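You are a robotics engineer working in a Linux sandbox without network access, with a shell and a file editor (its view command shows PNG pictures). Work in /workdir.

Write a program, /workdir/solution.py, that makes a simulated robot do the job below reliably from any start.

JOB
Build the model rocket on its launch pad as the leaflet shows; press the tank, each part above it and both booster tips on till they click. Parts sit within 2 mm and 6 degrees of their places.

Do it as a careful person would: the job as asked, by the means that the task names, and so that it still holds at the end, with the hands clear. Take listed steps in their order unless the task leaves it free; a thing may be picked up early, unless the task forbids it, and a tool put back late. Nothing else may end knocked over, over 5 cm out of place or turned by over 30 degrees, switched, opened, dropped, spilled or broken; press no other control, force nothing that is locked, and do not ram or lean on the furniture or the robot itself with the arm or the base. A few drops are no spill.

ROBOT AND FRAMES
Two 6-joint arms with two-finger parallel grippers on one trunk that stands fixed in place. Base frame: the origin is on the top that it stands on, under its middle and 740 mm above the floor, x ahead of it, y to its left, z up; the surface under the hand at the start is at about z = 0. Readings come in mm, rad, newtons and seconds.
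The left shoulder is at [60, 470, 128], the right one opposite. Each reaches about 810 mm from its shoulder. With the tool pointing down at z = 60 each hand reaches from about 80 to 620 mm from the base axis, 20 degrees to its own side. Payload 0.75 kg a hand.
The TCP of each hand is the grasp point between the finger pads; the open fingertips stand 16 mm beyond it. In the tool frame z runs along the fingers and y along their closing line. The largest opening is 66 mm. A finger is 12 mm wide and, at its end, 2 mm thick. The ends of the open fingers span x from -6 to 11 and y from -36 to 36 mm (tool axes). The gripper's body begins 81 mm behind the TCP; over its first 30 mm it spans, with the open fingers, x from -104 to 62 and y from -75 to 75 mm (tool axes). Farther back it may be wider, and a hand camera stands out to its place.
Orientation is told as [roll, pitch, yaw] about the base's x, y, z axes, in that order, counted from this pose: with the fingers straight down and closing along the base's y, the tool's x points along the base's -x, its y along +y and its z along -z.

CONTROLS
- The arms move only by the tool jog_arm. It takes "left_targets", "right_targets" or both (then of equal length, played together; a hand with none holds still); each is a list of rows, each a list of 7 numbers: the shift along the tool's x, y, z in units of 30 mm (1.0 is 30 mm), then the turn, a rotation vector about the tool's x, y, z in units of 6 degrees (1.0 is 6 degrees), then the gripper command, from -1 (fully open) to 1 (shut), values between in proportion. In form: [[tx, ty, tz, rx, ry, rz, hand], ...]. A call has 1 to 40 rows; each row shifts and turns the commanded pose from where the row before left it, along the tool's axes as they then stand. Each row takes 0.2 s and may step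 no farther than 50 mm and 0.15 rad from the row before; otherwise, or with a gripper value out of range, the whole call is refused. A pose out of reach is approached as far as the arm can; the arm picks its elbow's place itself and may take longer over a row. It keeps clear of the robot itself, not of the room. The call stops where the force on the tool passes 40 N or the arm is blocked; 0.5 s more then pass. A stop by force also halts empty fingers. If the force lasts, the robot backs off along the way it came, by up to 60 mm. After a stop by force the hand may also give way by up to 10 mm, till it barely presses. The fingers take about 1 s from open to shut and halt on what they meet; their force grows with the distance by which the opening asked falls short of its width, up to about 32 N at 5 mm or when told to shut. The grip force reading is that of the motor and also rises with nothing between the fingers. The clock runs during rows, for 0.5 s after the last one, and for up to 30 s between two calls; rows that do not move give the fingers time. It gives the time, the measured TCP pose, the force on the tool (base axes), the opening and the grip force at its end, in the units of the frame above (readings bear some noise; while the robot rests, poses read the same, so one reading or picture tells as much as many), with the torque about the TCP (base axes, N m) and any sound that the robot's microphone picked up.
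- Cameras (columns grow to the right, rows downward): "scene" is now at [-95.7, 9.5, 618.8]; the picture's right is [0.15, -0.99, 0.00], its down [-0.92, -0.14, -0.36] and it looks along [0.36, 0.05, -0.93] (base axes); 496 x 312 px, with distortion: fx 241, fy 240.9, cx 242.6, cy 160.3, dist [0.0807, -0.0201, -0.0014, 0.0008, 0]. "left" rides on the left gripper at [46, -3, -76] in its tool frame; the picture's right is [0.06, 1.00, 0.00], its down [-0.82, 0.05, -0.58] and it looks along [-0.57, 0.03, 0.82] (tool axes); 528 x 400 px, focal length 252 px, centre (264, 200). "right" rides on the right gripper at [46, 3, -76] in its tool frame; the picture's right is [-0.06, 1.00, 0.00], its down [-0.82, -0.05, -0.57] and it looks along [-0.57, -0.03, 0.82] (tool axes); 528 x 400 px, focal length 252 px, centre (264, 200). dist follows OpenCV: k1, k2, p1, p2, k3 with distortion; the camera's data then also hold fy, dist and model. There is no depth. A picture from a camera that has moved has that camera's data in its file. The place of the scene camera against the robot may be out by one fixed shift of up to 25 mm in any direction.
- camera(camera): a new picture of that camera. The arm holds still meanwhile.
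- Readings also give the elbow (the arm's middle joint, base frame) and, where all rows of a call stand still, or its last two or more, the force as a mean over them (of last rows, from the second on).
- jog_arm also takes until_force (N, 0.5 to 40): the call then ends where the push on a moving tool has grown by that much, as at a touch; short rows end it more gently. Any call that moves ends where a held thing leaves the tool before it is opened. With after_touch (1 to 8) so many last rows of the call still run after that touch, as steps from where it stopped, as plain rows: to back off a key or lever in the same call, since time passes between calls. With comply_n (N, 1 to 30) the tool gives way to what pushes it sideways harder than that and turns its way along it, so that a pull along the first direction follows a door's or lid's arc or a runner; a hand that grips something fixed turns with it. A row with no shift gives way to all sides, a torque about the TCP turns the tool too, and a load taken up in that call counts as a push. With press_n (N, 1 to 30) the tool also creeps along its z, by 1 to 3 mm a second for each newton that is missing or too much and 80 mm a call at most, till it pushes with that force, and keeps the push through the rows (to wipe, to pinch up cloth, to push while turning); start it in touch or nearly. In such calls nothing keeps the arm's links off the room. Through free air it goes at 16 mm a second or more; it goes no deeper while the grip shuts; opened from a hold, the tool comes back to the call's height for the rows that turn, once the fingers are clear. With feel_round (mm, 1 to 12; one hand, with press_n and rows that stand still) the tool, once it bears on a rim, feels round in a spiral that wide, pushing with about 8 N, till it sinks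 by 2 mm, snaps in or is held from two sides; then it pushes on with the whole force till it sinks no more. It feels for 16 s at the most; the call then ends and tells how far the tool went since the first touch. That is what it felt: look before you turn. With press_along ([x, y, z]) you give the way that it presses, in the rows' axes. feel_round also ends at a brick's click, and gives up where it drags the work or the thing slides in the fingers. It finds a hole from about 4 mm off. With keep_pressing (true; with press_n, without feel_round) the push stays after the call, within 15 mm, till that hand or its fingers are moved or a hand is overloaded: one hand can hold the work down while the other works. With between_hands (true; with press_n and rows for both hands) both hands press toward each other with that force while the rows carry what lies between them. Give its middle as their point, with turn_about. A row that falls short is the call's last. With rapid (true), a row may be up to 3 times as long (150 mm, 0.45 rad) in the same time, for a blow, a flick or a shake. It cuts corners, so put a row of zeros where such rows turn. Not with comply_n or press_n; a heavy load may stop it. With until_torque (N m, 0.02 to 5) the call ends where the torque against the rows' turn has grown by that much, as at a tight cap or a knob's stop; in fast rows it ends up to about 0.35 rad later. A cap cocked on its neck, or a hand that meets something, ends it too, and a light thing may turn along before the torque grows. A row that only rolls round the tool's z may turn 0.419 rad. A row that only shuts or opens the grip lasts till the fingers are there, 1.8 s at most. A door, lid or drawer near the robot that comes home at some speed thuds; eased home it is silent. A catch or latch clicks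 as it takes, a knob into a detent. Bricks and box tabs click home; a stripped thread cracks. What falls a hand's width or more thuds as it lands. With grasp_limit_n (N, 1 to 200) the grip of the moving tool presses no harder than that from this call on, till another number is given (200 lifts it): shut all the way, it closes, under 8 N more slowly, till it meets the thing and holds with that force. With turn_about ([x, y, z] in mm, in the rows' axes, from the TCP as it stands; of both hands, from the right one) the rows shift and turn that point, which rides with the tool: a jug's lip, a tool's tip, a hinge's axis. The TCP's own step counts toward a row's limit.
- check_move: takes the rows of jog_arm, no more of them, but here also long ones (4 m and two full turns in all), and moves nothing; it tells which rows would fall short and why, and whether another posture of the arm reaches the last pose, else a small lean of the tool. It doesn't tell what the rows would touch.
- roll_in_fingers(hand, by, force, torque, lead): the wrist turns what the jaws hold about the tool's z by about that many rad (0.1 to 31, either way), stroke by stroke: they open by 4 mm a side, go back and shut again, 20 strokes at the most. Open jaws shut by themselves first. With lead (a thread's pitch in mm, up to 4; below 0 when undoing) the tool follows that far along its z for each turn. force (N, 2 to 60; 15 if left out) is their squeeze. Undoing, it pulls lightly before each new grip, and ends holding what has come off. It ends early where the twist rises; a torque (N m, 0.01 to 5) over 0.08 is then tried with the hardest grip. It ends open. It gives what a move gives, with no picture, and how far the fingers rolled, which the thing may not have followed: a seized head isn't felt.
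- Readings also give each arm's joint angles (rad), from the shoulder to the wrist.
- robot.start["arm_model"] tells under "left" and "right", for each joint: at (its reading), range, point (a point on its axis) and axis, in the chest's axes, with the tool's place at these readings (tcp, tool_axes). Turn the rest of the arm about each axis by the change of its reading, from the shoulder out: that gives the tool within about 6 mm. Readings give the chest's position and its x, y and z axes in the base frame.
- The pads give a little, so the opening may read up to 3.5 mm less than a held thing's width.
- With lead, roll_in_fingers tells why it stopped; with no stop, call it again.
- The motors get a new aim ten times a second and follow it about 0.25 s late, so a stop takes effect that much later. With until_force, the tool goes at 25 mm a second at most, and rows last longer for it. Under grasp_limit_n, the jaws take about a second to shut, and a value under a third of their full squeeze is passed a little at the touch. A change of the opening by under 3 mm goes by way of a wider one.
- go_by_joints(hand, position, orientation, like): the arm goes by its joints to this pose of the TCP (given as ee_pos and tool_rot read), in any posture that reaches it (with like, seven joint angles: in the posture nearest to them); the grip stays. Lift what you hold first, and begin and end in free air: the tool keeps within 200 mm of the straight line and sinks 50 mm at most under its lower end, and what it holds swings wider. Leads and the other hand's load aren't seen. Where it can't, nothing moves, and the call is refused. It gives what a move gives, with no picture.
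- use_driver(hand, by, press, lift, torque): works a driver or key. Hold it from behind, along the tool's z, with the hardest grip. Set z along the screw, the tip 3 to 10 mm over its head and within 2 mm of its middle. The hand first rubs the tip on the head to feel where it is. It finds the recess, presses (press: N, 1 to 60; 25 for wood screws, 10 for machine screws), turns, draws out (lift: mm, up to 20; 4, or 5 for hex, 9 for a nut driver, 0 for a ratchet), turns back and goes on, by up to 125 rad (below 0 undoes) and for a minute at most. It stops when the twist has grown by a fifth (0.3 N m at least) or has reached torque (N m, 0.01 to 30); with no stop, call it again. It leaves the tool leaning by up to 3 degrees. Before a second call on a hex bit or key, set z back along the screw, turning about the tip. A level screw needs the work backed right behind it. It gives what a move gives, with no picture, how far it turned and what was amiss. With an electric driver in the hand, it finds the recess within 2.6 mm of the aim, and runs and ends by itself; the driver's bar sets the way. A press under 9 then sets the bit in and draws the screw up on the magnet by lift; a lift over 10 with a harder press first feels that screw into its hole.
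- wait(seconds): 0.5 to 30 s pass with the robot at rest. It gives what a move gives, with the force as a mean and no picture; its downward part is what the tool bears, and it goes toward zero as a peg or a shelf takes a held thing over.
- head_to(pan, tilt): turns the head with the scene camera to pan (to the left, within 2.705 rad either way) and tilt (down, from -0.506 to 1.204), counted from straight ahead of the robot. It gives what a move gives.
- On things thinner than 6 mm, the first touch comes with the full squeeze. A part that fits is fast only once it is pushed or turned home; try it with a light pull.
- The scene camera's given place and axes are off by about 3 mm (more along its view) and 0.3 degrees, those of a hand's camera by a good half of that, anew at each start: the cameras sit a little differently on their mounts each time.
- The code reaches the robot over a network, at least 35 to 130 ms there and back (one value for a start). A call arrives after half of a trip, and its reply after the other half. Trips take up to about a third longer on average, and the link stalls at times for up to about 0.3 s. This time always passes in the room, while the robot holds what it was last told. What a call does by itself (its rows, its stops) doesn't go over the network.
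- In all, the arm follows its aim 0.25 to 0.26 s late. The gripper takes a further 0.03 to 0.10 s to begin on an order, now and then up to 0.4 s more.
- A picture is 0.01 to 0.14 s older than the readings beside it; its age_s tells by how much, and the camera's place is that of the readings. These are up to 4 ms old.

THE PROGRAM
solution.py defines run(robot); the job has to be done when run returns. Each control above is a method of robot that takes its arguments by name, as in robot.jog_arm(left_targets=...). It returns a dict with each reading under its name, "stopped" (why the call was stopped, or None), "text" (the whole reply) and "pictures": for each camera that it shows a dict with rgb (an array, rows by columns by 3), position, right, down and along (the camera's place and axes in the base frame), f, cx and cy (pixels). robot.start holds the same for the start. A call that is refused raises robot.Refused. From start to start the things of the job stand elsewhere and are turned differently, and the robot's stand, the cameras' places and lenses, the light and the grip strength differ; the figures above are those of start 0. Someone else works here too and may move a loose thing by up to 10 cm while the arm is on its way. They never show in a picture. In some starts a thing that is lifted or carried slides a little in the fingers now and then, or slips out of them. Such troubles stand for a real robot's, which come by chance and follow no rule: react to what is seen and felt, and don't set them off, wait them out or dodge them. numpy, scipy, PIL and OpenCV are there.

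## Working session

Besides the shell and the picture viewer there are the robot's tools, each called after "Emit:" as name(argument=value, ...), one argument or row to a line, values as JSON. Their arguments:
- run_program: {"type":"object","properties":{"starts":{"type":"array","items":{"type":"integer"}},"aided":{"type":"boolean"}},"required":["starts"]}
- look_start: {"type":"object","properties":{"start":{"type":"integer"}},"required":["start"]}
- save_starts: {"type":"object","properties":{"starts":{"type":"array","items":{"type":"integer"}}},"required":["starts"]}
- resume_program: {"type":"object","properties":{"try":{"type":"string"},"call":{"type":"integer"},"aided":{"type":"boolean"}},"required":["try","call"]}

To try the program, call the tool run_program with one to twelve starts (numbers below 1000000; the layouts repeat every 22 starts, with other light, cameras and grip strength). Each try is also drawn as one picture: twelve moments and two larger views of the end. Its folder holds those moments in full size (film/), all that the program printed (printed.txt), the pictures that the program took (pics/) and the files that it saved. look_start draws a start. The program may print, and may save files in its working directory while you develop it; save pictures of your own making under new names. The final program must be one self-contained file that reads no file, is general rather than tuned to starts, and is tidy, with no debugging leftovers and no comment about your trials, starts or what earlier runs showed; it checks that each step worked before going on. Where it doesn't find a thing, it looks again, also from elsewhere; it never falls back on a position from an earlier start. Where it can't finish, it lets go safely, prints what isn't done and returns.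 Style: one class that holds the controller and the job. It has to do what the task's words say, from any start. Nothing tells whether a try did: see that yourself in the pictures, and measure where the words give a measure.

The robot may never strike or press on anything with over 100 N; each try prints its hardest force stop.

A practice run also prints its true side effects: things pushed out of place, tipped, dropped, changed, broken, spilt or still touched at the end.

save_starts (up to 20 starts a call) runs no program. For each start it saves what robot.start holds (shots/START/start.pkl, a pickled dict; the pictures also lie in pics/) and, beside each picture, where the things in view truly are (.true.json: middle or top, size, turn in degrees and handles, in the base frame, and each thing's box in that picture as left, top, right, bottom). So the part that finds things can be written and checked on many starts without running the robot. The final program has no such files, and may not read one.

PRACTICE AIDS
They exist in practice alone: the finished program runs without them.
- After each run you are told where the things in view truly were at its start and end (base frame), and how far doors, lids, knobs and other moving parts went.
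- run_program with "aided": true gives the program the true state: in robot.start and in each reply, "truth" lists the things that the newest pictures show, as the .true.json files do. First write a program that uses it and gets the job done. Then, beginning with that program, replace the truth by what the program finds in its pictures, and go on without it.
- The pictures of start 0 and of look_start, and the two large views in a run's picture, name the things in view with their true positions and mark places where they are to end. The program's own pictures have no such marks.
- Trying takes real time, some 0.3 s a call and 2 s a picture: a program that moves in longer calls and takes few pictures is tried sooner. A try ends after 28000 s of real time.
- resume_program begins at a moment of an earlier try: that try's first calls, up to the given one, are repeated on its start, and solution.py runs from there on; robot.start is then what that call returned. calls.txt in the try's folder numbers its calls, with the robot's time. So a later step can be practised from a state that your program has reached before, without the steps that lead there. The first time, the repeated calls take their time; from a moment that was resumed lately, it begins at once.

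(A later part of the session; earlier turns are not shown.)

Emit:
run_program(
  starts=[0,3,7],
  aided=true,
)

```text
start 0: the program ran to its end; ended at 2290 s after 1542 calls; force stops 0; side effects: none; picture: runs/018_start0/film.png
truly, at the start (base frame, mm): launch pad middle [139.0, -16.0, 18.0], turned -91.0 degrees; tail section middle [155.0, -255.0, 36.0], turned -50.0 degrees; fin middle [77.0, 248.0, 32.0], turned -1.0 degrees; fin middle [76.0, 202.0, 32.0], turned -1.0 degrees; fin middle [76.0, 156.0, 32.0], turned -1.0 degrees; fin middle [75.0, 110.0, 32.0], turned -1.0 degrees; booster middle [252.0, 135.0, 48.0], turned 26.0 degrees; booster middle [-43.0, 296.0, 48.0], turned -6.0 degrees; fuel tank middle [27.0, -206.0, 34.0], turned -91.0 degrees; booster tip middle [317.0, 248.0, 15.0], turned -132.0 degrees; booster tip middle [318.0, 155.0, 15.0], turned -142.0 degrees; stage adapter middle [305.0, -47.0, 16.0], turned -56.0 degrees; upper stage middle [243.0, -130.0, 25.0], turned 90.0 degrees; nose cone middle [167.0, -378.0, 24.0], turned 14.0 degrees; leaflet middle [489.0, 84.0, 133.0], turned -91.0 degrees; booster stand middle [244.0, 245.0, 18.0], turned -90.0 degrees
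truly, at the end (base frame, mm): launch pad middle [138.0, -16.0, 18.0], turned -91.0 degrees; tail section middle [139.0, -16.0, 52.0], turned 89.0 degrees; fin middle [109.0, 14.0, 49.0], turned 134.0 degrees; fin middle [108.0, -45.0, 49.0], turned -136.0 degrees; booster middle [138.0, -57.0, 78.0], turned -98.0 degrees; booster middle [140.0, 25.0, 78.0], turned 73.0 degrees; fuel tank middle [139.0, -16.0, 110.0], turned 89.0 degrees; booster tip middle [140.0, 25.0, 133.0], turned -137.0 degrees; booster tip middle [138.0, -57.0, 133.0], turned -26.0 degrees; stage adapter middle [139.0, -16.0, 150.0], turned -91.0 degrees; upper stage middle [139.0, -16.0, 181.0], turned 118.0 degrees; nose cone middle [139.0, -16.0, 220.0], turned 3.0 degrees; booster stand middle [244.0, 245.0, 18.0], turned -90.0 degrees; fin rack middle [75.0, 185.0, 8.0], turned -91.0 degrees
Setback: dropped on purpose.
Setback: dropped on purpose.
Setback: the fin stands otherwise than was planned for.
Setback: the fin needs another grip to reach its seat.
Setback: the fin needs another grip to reach its seat.
Setback: the fin needs another grip to reach its seat.
Setback: the fin needs another grip to reach its seat.
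Setback: the fin needs another grip to reach its seat.
Setback: the fin needs another grip to reach its seat.
Setback: the fin needs another grip to reach its seat.
Setback: the fin needs another grip to reach its seat.
Setback: the fin needs another grip to reach its seat.
Setback: the fin needs another grip to reach its seat.
Setback: the fin needs another grip to reach its seat.
Setback: the fin needs another grip to reach its seat.
Setback: dropped on purpose.
Setback: the fin stands otherwise than was planned for.
Setback: the fin needs another grip to reach its seat.
Setback: the fin needs another grip to reach its seat.
Setback: the fin needs another grip to reach its seat.
Setback: dropped on purpose.
Setback: the tank stands otherwise than was planned for.
Setback: the tank needs another grip to reach its seat.
Setback: dropped on purpose.
Setback: the booster stands otherwise than was planned for.
Setback: the booster needs another grip to reach its seat.
Setback: dropped on purpose.
Setback: the booster stands otherwise than was planned for.
Setback: the booster needs another grip to reach its seat.
Setback: dropped on purpose.
Setback: the tip stands otherwise than was planned for.
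Setback: the tip is not where it was.
Setback: the tip needs another grip to reach its seat.
Setback: dropped on purpose.
Setback: the tip stands otherwise than was planned for.
Setback: the tip needs another grip to reach its seat.
Setback: dropped on purpose.
Setback: the adapter stands otherwise than was planned for.
Setback: the adapter needs another grip to reach its seat.
Setback: dropped on purpose.
Setback: the upper stage stands otherwise than was planned for.
Setback: the upper stage needs another grip to reach its seat.
Setback: dropped on purpose.
The rocket is built.

start 3: the program ran to its end; ended at 967 s after 668 calls; force stops 0; side effects: none; picture: runs/018_start3/film.png
truly, at the start (base frame, mm): launch pad middle [136.0, 3.0, 18.0], turned -90.0 degrees; tail section middle [31.0, -194.0, 36.0], turned -108.0 degrees; fin middle [161.0, 312.0, 32.0], turned -2.0 degrees; fin middle [159.0, 266.0, 32.0], turned -2.0 degrees; fin middle [158.0, 220.0, 32.0], turned -2.0 degrees; fin middle [156.0, 174.0, 32.0], turned -2.0 degrees; booster middle [59.0, 159.0, 48.0], turned 90.0 degrees; booster middle [255.0, -21.0, 48.0], turned -71.0 degrees; fuel tank middle [197.0, -342.0, 34.0], turned 118.0 degrees; booster tip middle [315.0, 211.0, 15.0], turned 104.0 degrees; booster tip middle [316.0, 44.0, 15.0], turned -7.0 degrees; stage adapter middle [244.0, -189.0, 16.0], turned 143.0 degrees; upper stage middle [297.0, -337.0, 25.0], turned -32.0 degrees; nose cone middle [7.0, -264.0, 24.0], turned 92.0 degrees; leaflet middle [506.0, -12.0, 133.0], turned -91.0 degrees; booster stand middle [244.0, 245.0, 18.0], turned -90.0 degrees
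truly, at the end (base frame, mm): launch pad middle [136.0, 2.0, 18.0], turned -90.0 degrees; tail section middle [135.0, 2.0, 52.0], turned 90.0 degrees; fin middle [161.0, 313.0, 32.0], turned -2.0 degrees; fin middle [140.0, -129.0, 4.0], turned 16.0 degrees; fin middle [158.0, 221.0, 32.0], turned -2.0 degrees; fin middle [156.0, 175.0, 32.0], turned -2.0 degrees; booster middle [59.0, 159.0, 48.0], turned 90.0 degrees; booster middle [255.0, -21.0, 48.0], turned -71.0 degrees; fuel tank middle [197.0, -342.0, 34.0], turned 118.0 degrees; booster tip middle [315.0, 211.0, 15.0], turned 104.0 degrees; booster tip middle [316.0, 44.0, 15.0], turned -7.0 degrees; stage adapter middle [244.0, -189.0, 16.0], turned 143.0 degrees; upper stage middle [297.0, -337.0, 25.0], turned -32.0 degrees; nose cone middle [7.0, -264.0, 24.0], turned 92.0 degrees; booster stand middle [244.0, 245.0, 18.0], turned -90.0 degrees; fin rack middle [157.0, 244.0, 8.0], turned -92.0 degrees
Setback: dropped on purpose.
Setback: the tail stands otherwise than was planned for.
Setback: the tail needs another grip to reach its seat.
Setback: dropped on purpose.
Setback: the fin stands otherwise than was planned for.
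Setback: the fin needs another grip to reach its seat.
Setback: the fin needs another grip to reach its seat.
Setback: the fin needs another grip to reach its seat.
Setback: the fin needs another grip to reach its seat.
Setback: the fin needs another grip to reach its seat.
Setback: the fin needs another grip to reach its seat.
Setback: the fin needs another grip to reach its seat.
Setback: the fin needs another grip to reach its seat.
Setback: the fin needs another grip to reach its seat.
Setback: the fin needs another grip to reach its seat.
Setback: the fin needs another grip to reach its seat.
Setback: the fin needs another grip to reach its seat.
Setback: the fin needs another grip to reach its seat.
Setback: the fin needs another grip to reach its seat.
Setback: the fin needs another grip to reach its seat.
Setback: the fin needs another grip to reach its seat.
Setback: the fin needs another grip to reach its seat.
Setback: the fin needs another grip to reach its seat.
Not done: fin, fin, fin, fin, tank, booster, booster, tip, tip, adapter, upper stage, nose.

start 7: the program ran to its end; ended at 896 s after 628 calls; force stops 0; side effects: none; picture: runs/018_start7/film.png
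truly, at the start (base frame, mm): launch pad middle [149.0, -10.0, 18.0], turned -86.0 degrees; tail section middle [23.0, -315.0, 36.0], turned -163.0 degrees; fin middle [58.0, 284.0, 32.0], turned -2.0 degrees; fin middle [56.0, 238.0, 32.0], turned -2.0 degrees; fin middle [55.0, 192.0, 32.0], turned -2.0 degrees; fin middle [53.0, 146.0, 32.0], turned -2.0 degrees; booster middle [231.0, 341.0, 48.0], turned -152.0 degrees; booster middle [219.0, 245.0, 53.0], turned 126.0 degrees; fuel tank middle [194.0, -278.0, 34.0], turned 107.0 degrees; booster tip middle [67.0, -139.0, 15.0], turned -162.0 degrees; booster tip middle [279.0, -135.0, 15.0], turned -100.0 degrees; stage adapter middle [154.0, 118.0, 16.0], turned -70.0 degrees; upper stage middle [309.0, 25.0, 25.0], turned 0.0 degrees; nose cone middle [262.0, -382.0, 24.0], turned 46.0 degrees; booster stand middle [236.0, 242.0, 18.0], turned -84.0 degrees; fin rack middle [55.0, 215.0, 8.0], turned -92.0 degrees
truly, at the end (base frame, mm): launch pad middle [149.0, -10.0, 18.0], turned -86.0 degrees; tail section middle [149.0, -10.0, 52.0], turned 94.0 degrees; fin middle [147.0, -187.0, 4.0], turned -14.0 degrees; fin middle [56.0, 239.0, 32.0], turned -2.0 degrees; fin middle [55.0, 193.0, 32.0], turned -2.0 degrees; fin middle [53.0, 147.0, 32.0], turned -2.0 degrees; booster middle [231.0, 341.0, 48.0], turned -152.0 degrees; booster middle [219.0, 245.0, 53.0], turned 126.0 degrees; fuel tank middle [194.0, -278.0, 34.0], turned 107.0 degrees; booster tip middle [67.0, -139.0, 15.0], turned -162.0 degrees; booster tip middle [279.0, -135.0, 15.0], turned -100.0 degrees; stage adapter middle [154.0, 118.0, 16.0], turned -70.0 degrees; upper stage middle [309.0, 25.0, 25.0], turned 0.0 degrees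; nose cone middle [262.0, -382.0, 24.0], turned 46.0 degrees; booster stand middle [236.0, 242.0, 18.0], turned -84.0 degrees; fin rack middle [55.0, 216.0, 8.0], turned -92.0 degrees
Setback: dropped on purpose.
Setback: the tail stands otherwise than was planned for.
Setback: the tail needs another grip to reach its seat.
Setback: dropped on purpose.
Setback: the fin stands otherwise than was planned for.
Setback: the fin needs another grip to reach its seat.
Setback: the fin needs another grip to reach its seat.
Setback: the fin needs another grip to reach its seat.
Setback: the fin needs another grip to reach its seat.
Setback: the fin needs another grip to reach its seat.
Setback: the fin needs another grip to reach its seat.
Setback: the fin needs another grip to reach its seat.
Setback: the fin needs another grip to reach its seat.
Setback: the fin needs another grip to reach its seat.
Setback: the fin needs another grip to reach its seat.
Setback: the fin needs another grip to reach its seat.
Setback: the fin needs another grip to reach its seat.
Setback: the fin needs another grip to reach its seat.
Setback: the fin needs another grip to reach its seat.
Setback: the fin needs another grip to reach its seat.
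Setback: the fin needs another grip to reach its seat.
Setback: the fin needs another grip to reach its seat.
Setback: the fin needs another grip to reach its seat.
Not done: fin, fin, fin, fin, tank, booster, booster, tip, tip, adapter, upper stage, nose.
```

```bash
cd /workdir; ls; ls runs | tail -20; wc -l src/*; ls dev
```

```text
dev
old
pics
runs
shots
solution.py
src
start0
015_start25
015_start26
015_start28
015_start34
016_start0
017_start24
017_start27
017_start29
017_start31
017_start32
017_start33
017_start36
017_start39
017_start40
017_start41
017_start48
017_start50
018_start0
018_start3
018_start7
   83 src/a_geometry.py
  249 src/b_shapes.py
  187 src/c_vision.py
  119 src/d_colour.py
   91 src/e_kinematics.py
  158 src/f_tables.py
  211 src/g_class1.py
  247 src/g_class2.py
  102 src/g_class3.py
  269 src/g_class4.py
 1716 total
aims.py
band.py
band2.py
band3.py
base0.py
build.sh
calib.py
calls.py
colstats.py
ed.py
errmodel.py
extra.py
extra_drop.py
fake.py
gather.py
guard.py
guard_fit.py
guard_fit2.py
guard_fit3.py
harness.py
kin0.py
layouts.py
padfits.pkl
parts0.py
probe_guard.py
scan.py
sheet.py
show.py
t_fall.py
t_fin.py
t_fit.py
t_guard.py
t_plan.py
t_scene.py
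t_servo.py
t_spot.py
util.py
vis0.py
```

```bash
cd /workdir; cat src/f_tables.py; cat src/g_class3.py
```

```text
# --------------------------------------------------------------------------------- clearance

PINCH = np.array([5.0, 0.0, 8.0])        # where the pads hold a part, in the tool frame
BODY_BALLS = np.array([(0, 54, -93, 24), (0, -54, -93, 24), (0, 25, -96, 28), (0, -25, -96, 28), (46, 8, -82, 18),
                       (46, -8, -82, 18), (-50, 0, -109, 16), (-88, 0, -114, 20), (0, 0, -110, 42),
                       (0, 0, -141, 37), (0, 0, -170, 35), (0, 0, -200, 35)], float)
FOREARM_RADIUS = 35


def hand_balls(opening):
    """The gripper as balls (x, y, z, radius) in the tool frame."""
    points = []
    for side in (1, -1):
        end, middle, *root = finger_corners(opening, side)
        points += [*np.linspace(end + 1.5 * UP, middle, 8), *np.linspace(*root, 3)]
    points = np.array(points)
    points = np.vstack([*points, *(points[:, :2] + points[:, 2:]) / 2])
    return np.vstack([np.c_[points, np.zeros(len(points))], BODY_BALLS])


def table_distance(balls):
    """The least height of some balls; bare points, as the fingertips, may go down to the table."""
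    return (balls[:, 2] - balls[:, 3] + 8 * (balls[:, 3] == 0)).min()


def placed(frame, balls):
    return np.c_[apply(frame, balls[:, :3]), balls[:, 3]]


def beyond(*excesses):
    """The distance of points from a solid, given how far they lie outside each of its bounds."""
    return np.linalg.norm(np.maximum(excesses, 0), axis=0) + np.minimum(np.max(excesses, 0), 0)


def robot_distance(balls, shoulders):
    """The least distance of some balls from the camera's mast and head and the bases of the arms."""
    x, y, z, radii = balls.T
    distances = [np.hypot(0.93 * (x - 13 + 0.35 * np.maximum(z - 70, 0)), y) - 20,
                 beyond(np.hypot(x, y) - 55, z - 56), np.linalg.norm([x + 120, y, z - 631], axis=0) - 74]
    for shoulder in shoulders:
        ahead, aside = x - shoulder[0], y - shoulder[1]
        distances += [beyond(np.hypot(ahead, aside) - radius, z - top) for radius, top in ((114, 89), (59, 136), (45, 175))]
        distances.append(beyond(np.abs(ahead + 123) - 72, np.abs(aside) - 66, z - 98))
    return (np.min(distances, 0) - radii).min()


def shape_distance(shape, frame, balls):
    """The least distance between a shape and some balls; far ones count as 50 mm."""
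    local = apply(inverse(frame), balls[:, :3])
    near = np.linalg.norm(local - shape.middle, axis=1) - balls[:, 3] < shape.radius + 50
    if not near.any():
        return 50.0
    return min(((local[near] @ solid[:, :3].T + solid[:, 3]).max(1) - balls[near, 3]).min() for solid in shape.solids)


# ----------------------------------------------------------------------------------- the job

def describe(width, hold, turns, symmetry, base, seats, entry, clicks):
    """How a part is gripped and where it goes.

    width: across the fingers; hold: the point to pinch; turns: the hand's turns about the part
    (degrees) with their costs; symmetry: in how many turns it looks the same; base: what it goes
    on; seats: its frames on the pad; entry: how far above its seat it first meets the base;
    clicks: whether it is pressed on.
    """
    return Record(width=width, hold=hold, turns=turns, symmetry=symmetry, base=base, seats=seats, entry=entry,
                  clicks=clicks, leans=dict.fromkeys((0, 10, -10, 20, -20, 30, -30, 40, 50, 60), 0), pinch=PINCH,
                  landings=[0])


def describe_fallen(kind, tilts, steady, **changes):
    """How a part that has fallen over may lie, and how it is gripped to stand it up.

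    tilts: its rests, as turns about its x axis; steady: from what tilt it drops back onto its
    foot (degrees). Failing that, it is first laid down in a handier way.
    """
    leans = {side * lean: max(lean - 40, 0) / 8 for lean in (*range(35, 65, 5), *range(70, 141, 10)) for side in (1, -1)}
    rests = [resting(SHAPES[kind], rot((tilt * DEG, 0, 0))) for tilt in (0, *tilts)]
    changes = dict(turns={0: 0}, symmetry=ROUND, leans=leans, landings=[*range(0, steady + 1, 5), 90], rests=rests) | changes
    return Record(**vars(PARTS[kind]) | changes)


def resting(shape, turn):
    """The frame of a shape that is turned like this and set on the table, its middle over the origin."""
    return pose(turn, (*-turn[:2] @ shape.middle, -(shape.corners @ turn[2]).min()))


ROUND = 24
PARTS = {
    "tail": describe(52, (0, 0, 38), {0: 0, 90: 0, 20: 1, 70: 1, 110: 1, 160: 1}, 2, "pad", [upright(z=16)], 19, False),
    "fin": describe(5, (24, 0, 30), {0: 0, 180: 3}, 1, "tail",
                    [upright(yaw=yaw * DEG) @ shift((16.95, 0, 22)) for yaw in (45, 135, 225, 315)], 54, False),
    "tank": describe(52, (0, 0, 34), {90: 0, 60: 2, 120: 2, 30: 4, 150: 4}, 2, "tail", [upright(z=76)], 11.8, True),
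    "booster": describe(27, (0, 0, 79), {0: 0}, ROUND, "tank", [upright(x, 0, 29.8) for x in (RING, -RING)], 70, False),
    "tip": describe(27, (0, 0, 11), {0: 0}, ROUND, "booster", [upright(x, 0, 117.8) for x in (RING, -RING)], 8.3, True),
    "adapter": describe(52, (0, 0, 11.5), {0: 0}, ROUND, "tank", [upright(z=134)], 9, True),
    "upper stage": describe(38, (0, 0, 20), {0: 0}, ROUND, "adapter", [upright(z=156)], 9, True),
    "nose": describe(38, (0, 0, 12.5), {0: 0}, ROUND, "upper stage", [upright(z=196)], 9, True),
}
FALLEN = {
    "tail": describe_fallen("tail", (90, 180), 20),
    "fin": describe_fallen("fin", (90, -90), 0, width=50, hold=(25, 0, 12), pinch=(5.5, 0, 14.5), symmetry=1,
                           turns={90: 0, 270: 0}),
    "tank": describe_fallen("tank", (90, 180), 20, hold=(0, 0, 40)),
    "booster": describe_fallen("booster", (87,), 0),
    "tip": describe_fallen("tip", (104,), 25),
    "adapter": describe_fallen("adapter", (120, 137, 180), 45, hold=(0, 0, 7)),
    "upper stage": describe_fallen("upper stage", (90, 180), 20),
    "nose": describe_fallen("nose", (102,), 20),
}
ROUND_KINDS = [kind for kind, each in PARTS.items() if each.symmetry == ROUND]
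SCENE_SLOTS = slice(36, 39)              # the filter holds 18 errors of each arm, then this camera's shift
TABLE_AREA = (-130, 520, -480, 480)
SCENE_ORDER = ("leaflet", "pad", "tank", "rack", "tail", "stand", "booster", "booster",
               "upper stage", "nose", "adapter", "tip", "tip")
SCENE_TURNS = {"leaflet": range(-48, 49, 4), "tank": range(0, 180, 12), "stand": range(0, 180, 12),
               "rack": range(0, 360, 8), "fin": range(0, 360, 15)}
SWEEP = [(x, y) for y in (0, 180, -180, 340, -340) for x in (290, 90)]
FREE_SPOTS = [upright(x, y) for x in range(90, 391, 50) for y in range(-270, 271, 45)]
ASIDES = [np.zeros(3)] * 2 + [rot(UP * turn * DEG) @ (1.8, 0, 0) for turn in (0, 180, 90, 270)]
CARRYING_HEIGHT = 110                    # clears the tallest loose part, wherever it has been put
REGRIP_COST = 8
ATTEMPTS = 20


def grasp_frame(part, turn, lean):
    """The tool in the part's frame; a positive lean brings the camera's side down."""
    turned = rot(UP * turn * DEG) @ rot((0, -lean * DEG, 0)) @ TOOL_DOWN
    return pose(turned, part.hold) @ shift(-np.array(part.pinch))


def turned_frames(count):
    return [upright(yaw=2 * np.pi * index / count) for index in range(count)]


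def is_fallen(frame):
    return frame[2, 2] < 0.5


def slack(thing, frame):
    """How far a part that has fallen may be from this rest, as a covariance about its origin."""
    lever = carried_to(-frame[:3, :3] @ thing.shape.middle)
    roll = np.r_[0, 0, 0, frame[:3, 2]] * {"tail": 0.5, "tank": 0.15}.get(thing.kind, 0)
    return (lever @ np.diag(np.square([0, 0, 2.5, 0.06, 0.06, 0.05])) @ lever.T + np.outer(roll, roll)) * is_fallen(frame)


def middle_of(thing):
    return apply(thing.frame, thing.shape.middle)


def top_of(thing):
    return apply(thing.frame, thing.shape.corners)[:, 2].max()


def heading(tool):
    return np.arctan2(-tool[0, 1], tool[1, 1])


    # -------------------------------------------------------------------------------- planning

    def reach_cost(self, arm, tool, rise):
        """The strain of holding the tool here and `rise` above, or infinity if out of reach."""
        joints, spare = backward(arm, tool)
        above, spare_above = backward(arm, shift(UP * rise) @ tool)
        spare = min(spare, spare_above)
        if spare < 8 or not (self.within_limits(arm, joints) and self.within_limits(arm, above)):
            return np.inf
        slant = np.arccos(np.clip(-tool[2, 2], -1, 1))
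        mishaps = sum(np.abs(joints - earlier).max() < 0.22 for earlier in arm.mishaps)
        return (2 * max(1 - spare / 70, 0) ** 2 + 0.08 * joints[5] ** 2 + 3 * max(abs(joints[5]) - 2.7, 0)
                + 2.5 * slant ** 2 + 0.5 * joints[3] ** 2 + 3 * mishaps)

    def best_turn(self, arm, station, grasp, bound=np.inf):
        """Of the turns that a station allows, the best to hold a part in: (cost, the part's frame)."""
        frames = [station.frame @ turned for turned in turned_frames(station.turns)]
        costs = [self.reach_cost(arm, each @ grasp, station.rise) for each in frames]
        best = (np.inf, None)
        for index in np.argsort(costs):
            if costs[index] >= min(best[0], bound):
                break
            tools = [shift(UP * up) @ frames[index] @ grasp for up in (0, station.rise / 2)]
            gap = min(self.clearance(arm, joints_for(arm, tool)[0], station.opening) for tool in tools)
            cost = costs[index] + max(7 - gap, 0) ** 2 / 8 + 3 * max(2 - gap, 0)
            if cost < best[0]:
                best = (cost, frames[index])
        return best

    def table_station(self, part, frame):
        return Record(frame=frame, turns=part.symmetry, rise=40, opening=min(part.width + 20, FULL_OPENING))

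    def seat_station(self, part, seat):
        return Record(frame=self.rocket.frame @ seat, turns=part.symmetry, rise=part.entry + 15, opening=part.width + 10)

    def best_grasp(self, part, stations, arms):
        """The arm and grasp that serve all stations best; the grasp is told for the first one."""
        best = Record(cost=np.inf)
        for lean, arm, turn in product(part.leans, arms, part.turns):
            grasp, cost, frames = grasp_frame(part, turn, lean), part.turns[turn] + part.leans[lean], []
            for station in stations:
                strain, frame = self.best_turn(arm, station, grasp, best.cost - cost)
                cost, frames = cost + strain, frames + [frame]
                if cost >= best.cost:
                    break
            else:
                best = Record(cost=cost, arm=arm, grasp=inverse(stations[0].frame) @ frames[0] @ grasp)
        return best

    def plan_for(self, thing, seat, arms):
        """The best way to take a part to a seat: in one go, or else by way of a new grip."""
        standing, fallen = PARTS[thing.kind], is_fallen(thing.frame)
        thing.part = FALLEN[thing.kind] if fallen else standing
        source, goal = self.table_station(thing.part, thing.frame), self.seat_station(standing, seat)
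        plan, regrip = Record(cost=np.inf) if fallen else self.best_grasp(standing, [source, goal], arms), False
        if plan.cost > REGRIP_COST:
            first = self.best_grasp(thing.part, [source], arms)
            first.cost += REGRIP_COST + self.best_grasp(standing, [goal], self.arms).cost
            if first.cost < plan.cost:
                plan, regrip = first, True
        plan.thing, plan.seat, plan.regrip = thing, seat, regrip
        return plan

    def plan(self, kind):
        """The next part of a kind with its seat, chosen so that the others can follow."""
        things = [thing for thing in self.things if thing.kind == kind]
        seats = [seat for seat in PARTS[kind].seats if not any(np.allclose(seat, each.seat) for each in self.mounted)]
        plans = [[self.plan_for(thing, seat, self.arms) for seat in seats] for thing in things]
        rows, columns = linear_sum_assignment([[min(plan.cost, 1e3) for plan in row] for row in plans])
        return min((plans[row][column] for row, column in zip(rows, columns)),
                   key=lambda plan: (plan.thing.seat is None, plan.cost))

    def landing(self, arm):
        """How the held part is to meet the table: as near to upright as leaves room for the hand."""
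        thing, hinge = arm.held, -arm.grip[1, :3] * np.sign(arm.grip[0, 2])
        for tilt in thing.part.landings:
            rest = resting(thing.shape, rot(hinge * tilt * DEG))
            tool = rest @ inverse(arm.grip)
            if tool[2, 2] < -0.55 and table_distance(placed(tool, hand_balls(thing.part.width + 12))) > 7:
                break
        return rest

    def free_spot(self, arm):
        """The tool frame that puts the held part on a clear spot, turned to suit the next grip."""
        thing, standing, rest, best = arm.held, PARTS[arm.held.kind], self.landing(arm), (np.inf, None)
        wanted = self.best_grasp(standing, [self.seat_station(standing, thing.seat)], self.arms)
        for spot, turned in product(FREE_SPOTS, turned_frames(ROUND)):
            frame, outward = spot @ turned @ rest, spot[:2, 3] - arm.shoulder[:2]
            cost = length((spot - self.rocket.frame)[:2, 3]) / 150 + 2 * is_fallen(rest) * (1 + frame[:2, 2] @ outward / length(outward))
            station = Record(frame=frame, turns=1, rise=40, opening=thing.part.width + 12)
            cost += self.best_turn(arm, station, inverse(arm.grip), best[0] - cost)[0]
            if cost < best[0]:
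                balls = np.pad(apply(frame, thing.shape.corners), ((0, 0), (0, 1)))
                cost += max(35 - min(shape_distance(each.shape, each.frame, balls) for each in self.others(thing)), 0) ** 2 / 50
            if cost < best[0] and wanted.cost < np.inf:
                station = self.table_station(standing, spot @ turned @ resting(thing.shape, np.eye(3)))
                cost += self.best_turn(wanted.arm, station, wanted.grasp, best[0] - cost)[0]
            if cost < best[0]:
                best = (cost, frame @ inverse(arm.grip))
        if best[1] is None:
            raise RuntimeError(f"there is no place to put the {thing.kind} down")
        return best[1]
```

```bash
cd /workdir; cat src/g_class4.py
```

```text
    # ------------------------------------------------------------------- picking and letting go

    def confirm(self, arm, thing, tolerance):
        """Looks that a thing is still about where it was last seen."""
        before, axis = middle_of(thing), thing.frame[:3, 2]
        found = self.locate(arm, self.hand_view(arm), thing, 30)
        if not found or length(middle_of(thing) - before) > tolerance or length(thing.frame[:3, 2] - axis) > 0.3:
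            arm.mishaps.append(arm.joints)
            raise RuntimeError(f"the {thing.kind} is not where it was")

    def pick(self, rough):
        """Finds the part of a plan and grips it; gives the plan as it then stands."""
        arm, thing = rough.arm, rough.thing
        self.find(arm, thing, heading(thing.frame @ rough.grasp))
        plan = self.plan_for(thing, rough.seat, [arm])
        if plan.cost > rough.cost + 4:
            raise RuntimeError(f"the {thing.kind} stands otherwise than was planned for")

        def grasp(rise):
            return shift(UP * rise) @ thing.frame @ plan.grasp @ shift((0, -arm.off_centre, 0))

        rise = top_of(thing) - apply(thing.frame, thing.part.hold)[2] + 20
        opening = self.table_station(thing.part, thing.frame).opening
        self.set_opening(arm, opening)
        self.travel(arm, grasp(rise))
        self.confirm(arm, thing, 16)
        self.settle(arm, grasp(rise - 6), 2.5)
        self.settle(arm, grasp(0), 1.5)
        self.confirm(arm, thing, 8)
        if length(self.miss(arm, grasp(0))) > 2:
            self.settle(arm, grasp(0), 1.2)
        self.set_opening(arm, 0)
        thing.holder, thing.seat = None, plan.seat
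        if not -5 < self.width(arm) - thing.part.width < 2 or self.width(arm) < 2:
            self.set_opening(arm, opening)
            arm.mishaps.append(arm.joints)
            raise RuntimeError(f"the fingers did not get the {thing.kind}")
        grip = inverse(self.tool(arm)) @ thing.frame
        arm.grip = arm.first_grip = shift((0, arm.off_centre - apply(grip, thing.part.hold)[1], 0)) @ grip
        arm.held, thing.tumbled = thing, is_fallen(thing.frame)
        return plan

    def release(self, arm):
        """Opens the fingers and draws the hand up off the part."""
        thing = arm.held
        self.set_opening(arm, thing.part.width + 12)
        arm.held = None
        self.place_roughly(thing, thing.frame, 3, 0.05)
        self.lift(arm, top_of(thing) - apply(thing.frame, thing.part.hold)[2] + 25)
        self.set_opening(arm, FULL_OPENING)

    def set_down(self, arm):
        """Puts the held part on the table, standing if the grip allows."""
        self.check_grip(arm, self.hand_view(arm))
        thing, target = arm.held, self.free_spot(arm)
        self.travel(arm, shift(UP * 30) @ target)
        self.settle(arm, shift(UP * 1.5) @ target, 2)
        self.press(arm, 8)
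        self.press(arm, 0)
        self.release(arm)
        if not is_fallen(thing.frame):
            self.place_roughly(thing, upright(*thing.frame[:2, 3], 0, yaw_between(np.eye(4), thing.frame)), 4, 0.05)

    def give_up_grip(self, arm, reason):
        """Ends an attempt that needs a new grip on the part."""
        if self.holds_something(arm):
            self.set_down(arm)
        raise RuntimeError(reason)

    # ------------------------------------------------------------------------------- mounting

    def base_of(self, thing, seat):
        bases = [each for each in self.mounted if each.kind == thing.part.base]
        return min(bases, key=lambda each: length(each.seat[:3, 3] - seat[:3, 3]), default=None)

    def tool_over(self, arm, seat, height):
        """The tool frame that holds the part that high above its seat, allowing for the base's play."""
        base = self.base_of(arm.held, seat)
        play = base.frame @ inverse(base.seat) if base else np.eye(4)
        return self.rocket.frame @ shift(UP * height) @ play @ seat @ inverse(arm.grip)

    def height_over(self, arm, seat):
        return self.miss(arm, self.tool_over(arm, seat, 0), arm.grip[:3, 3])[2]

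    def look_down(self, arm, seat, radius=0):
        """Measures the held part and the rocket in one picture; tells whether the rocket shows."""
        view, base = self.hand_view(arm), self.base_of(arm.held, seat)
        if not (self.holds_something(arm) and self.check_grip(arm, view)):
            self.give_up_grip(arm, f"the {arm.held.kind} is not in the fingers as it was")
        found = self.locate(arm, view, self.rocket, radius)
        if found and base:
            self.refit(arm, view, base)
        return found

    def approach(self, plan):
        """Carries the held part to above its seat; gives the seat, turned as suits the arm."""
        arm, thing = plan.arm, plan.thing
        above = max(thing.part.entry + 22, self.rocket.shape.height + 12 - plan.seat[2, 3])
        for rise, choice in ((0, 0), (0, 0), (70, -1), (70, 0), (0, 0)):
            cost, frame = self.best_turn(arm, self.seat_station(thing.part, plan.seat), inverse(arm.grip))
            if plan.regrip or cost > plan.cost + REGRIP_COST:
                self.give_up_grip(arm, f"the {thing.kind} needs another grip to reach its seat")
            seat = inverse(self.rocket.frame) @ frame
            expected = self.tool_over(arm, seat, above)
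            sides = [shift(UP * rise) @ expected @ shift((-8, y, 0)) for y in ((0,) if thing.kind == "fin" else (65, -65))]
            sides.sort(key=lambda tool: self.reach_cost(arm, tool, 0)
                       + max(15 - self.clearance(arm, joints_for(arm, tool)[0], thing.part.width), 0))
            self.travel(arm, sides[choice])
            if self.look_down(arm, seat, 130):
                change = twist_between(expected, self.tool_over(arm, seat, above))
                if length(change[:3]) < 12 and length(change[3:]) < 0.15:
                    self.glide(arm, self.tool_over(arm, seat, above))
                    return seat
        self.rocket.lost = True
        raise RuntimeError("the launch pad is not to be seen")

    def enter(self, arm, seat, aside):
        """Lowers the held part in small, corrected steps to just inside the mouth of its seat."""
        foot, height = arm.grip[:3, 3], arm.held.part.entry + 3.5

        def aim(level):
            return shift(aside) @ self.tool_over(arm, seat, level)

        self.settle(arm, aim(height), 0.8, foot)
        self.loosen(self.rocket, (1, 1, 0, 0, 0, 0.02))
        while height > arm.held.part.entry - 3:
            height -= 2 if length(self.miss(arm, aim(0), foot)[:2]) < 0.9 else 1
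            self.glide(arm, aim(height))
            self.trim(arm, aim(self.height_over(arm, seat)))

    def click_home(self, arm, seat):
        """Presses ever harder, as long as the part gives way, till it clicks; tells whether it did."""
        for force in (6, 10, 14, 18, 23, 28, 33):
            clicked = "snap" in self.heard
            if not self.press(arm, force) or clicked:
                break
            if "snap" not in self.heard and force > 6 and arm.held.part.entry - self.height_over(arm, seat) < force / 9:
                break
        self.press(arm, 0)
        return "snap" in self.heard

    def slide_home(self, arm, seat):
        """Slides a loose-fitting part down its seat; tells whether it got to the bottom."""
        entry = arm.held.part.entry
        for force in (6, 10):
            if self.height_over(arm, seat) > entry - 2.5:
                self.press(arm, force)
        arm.goal, arm.push = arm.joints, 0
        for needed, level in ((entry - 1.5, entry - 10), (entry - 6, 2)):
            height = self.height_over(arm, seat)
            if height > needed:
                return False
            self.glide(arm, shift(UP * (level - height)) @ self.tool(arm), step=8)
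        self.press(arm, 8)
        self.press(arm, 0)
        return self.height_over(arm, seat) < 7

    def insert(self, arm, seat):
        """Puts the held part on its seat, trying a little to each side where it doesn't go in."""
        part = arm.held.part
        for aside in ASIDES:
            self.settle(arm, self.tool_over(arm, seat, part.entry + 8), 1.5, arm.grip[:3, 3])
            before = self.rocket.frame
            if not self.look_down(arm, seat) or length(twist_between(before, self.rocket.frame)[:3]) > 6:
                arm.mishaps.append(arm.joints)
                raise RuntimeError("the launch pad is not where it was")
            self.heard = ""
            self.enter(arm, seat, aside)
            if self.click_home(arm, seat) if part.clicks else self.slide_home(arm, seat):
                return
            self.lift(arm, part.entry + 8 - self.height_over(arm, seat))
        arm.mishaps.append(arm.joints)
        self.give_up_grip(arm, f"the {arm.held.kind} does not go on")

    def inspect(self, arm, thing, seat):
        """Looks that a part which doesn't click has stayed on its seat."""
        self.place_on(thing, self.rocket, seat)
        self.loosen(thing, (0, 0, 2, 0.02, 0.02, 0))
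        view = self.hand_view(arm)
        self.locate(arm, view, self.rocket)
        if not self.locate(arm, view, thing):
            self.find(arm, thing, heading(self.tool(arm)))
        miss = twist_between(self.rocket.frame @ seat, thing.frame)
        if length(miss[:2]) > 3.5 or miss[2] > 3 or length(miss[3:5]) > 6 * DEG:
            raise RuntimeError(f"the {thing.kind} does not sit right")

    def place(self, plan):
        arm, thing = plan.arm, plan.thing
        seat = self.approach(plan)
        self.insert(arm, seat)
        try:
            self.release(arm)
        finally:
            if thing.part.clicks:
                self.record(plan)
        if not thing.part.clicks:
            self.inspect(arm, thing, seat)
            self.record(plan)

    def record(self, plan):
        """Makes a part one with the rocket."""
        self.things = [each for each in self.things if each is not plan.thing]
        self.mounted.append(Record(kind=plan.thing.kind, seat=plan.seat, frame=plan.seat))
        self.rocket.shape = joined([(SHAPES["pad"], np.eye(4))] + [(SHAPES[each.kind], each.frame) for each in self.mounted])

    # --------------------------------------------------------------------------------- the job

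    def fetch(self, kind):
        """Plans for the next part of a kind and picks it up; a doubtful place is looked at first."""
        plan = self.plan(kind)
        if plan.cost > 2 * REGRIP_COST:
            place = middle_of(plan.thing)
            arm = min(self.arms, key=lambda arm: length(place - arm.shoulder))
            self.find(arm, plan.thing, np.arctan2(*(place - arm.shoulder)[1::-1]))
            self.park(arm)
            plan = self.plan(kind)
        while plan.cost < np.inf and not plan.arm.calibrated:
            self.calibrate(plan.arm)
            plan = self.plan(kind)
        if plan.cost == np.inf:
            raise RuntimeError(f"the {kind} is out of reach")
        return self.pick(plan)

    def mount(self, kind):
        """Puts the next part of a kind on the rocket, starting over after each setback."""
        done, plan = len(self.mounted), None
        for _ in range(ATTEMPTS):
            try:
                self.survey()
                if not any(arm.held for arm in self.arms):
                    plan = self.fetch(kind)
                    self.lift(plan.arm, 25)
                self.place(plan)
            except (RuntimeError, self.robot.Refused) as setback:
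                print(f"Setback: {setback}.")
            if len(self.mounted) > done:
                return True
        return False

    def withdraw(self, arm):
        """Puts down what the hand still holds and parks it."""
        for _ in range(3):
            try:
                if self.holds_something(arm):
                    self.set_down(arm)
                return self.park(arm)
            except (RuntimeError, self.robot.Refused) as setback:
                print(f"Setback: {setback}.")

    def build(self):
        steps = [kind for kind, part in PARTS.items() for _ in part.seats]
        try:
            if not self.scene:
                for arm in self.arms:
                    self.get_in_step(arm)
                self.call("head_to", pan=0.0, tilt=1.2)
            for kind in steps[len(self.mounted):]:
                if not self.mount(kind):
                    break
        finally:
            for arm in self.arms:
                self.withdraw(arm)
            missing = steps[len(self.mounted):]
            print(f"Not done: {', '.join(missing)}." if missing else "The rocket is built.")


def run(robot):
    cv2.setNumThreads(1)
    RocketBuilder(robot).build()
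```

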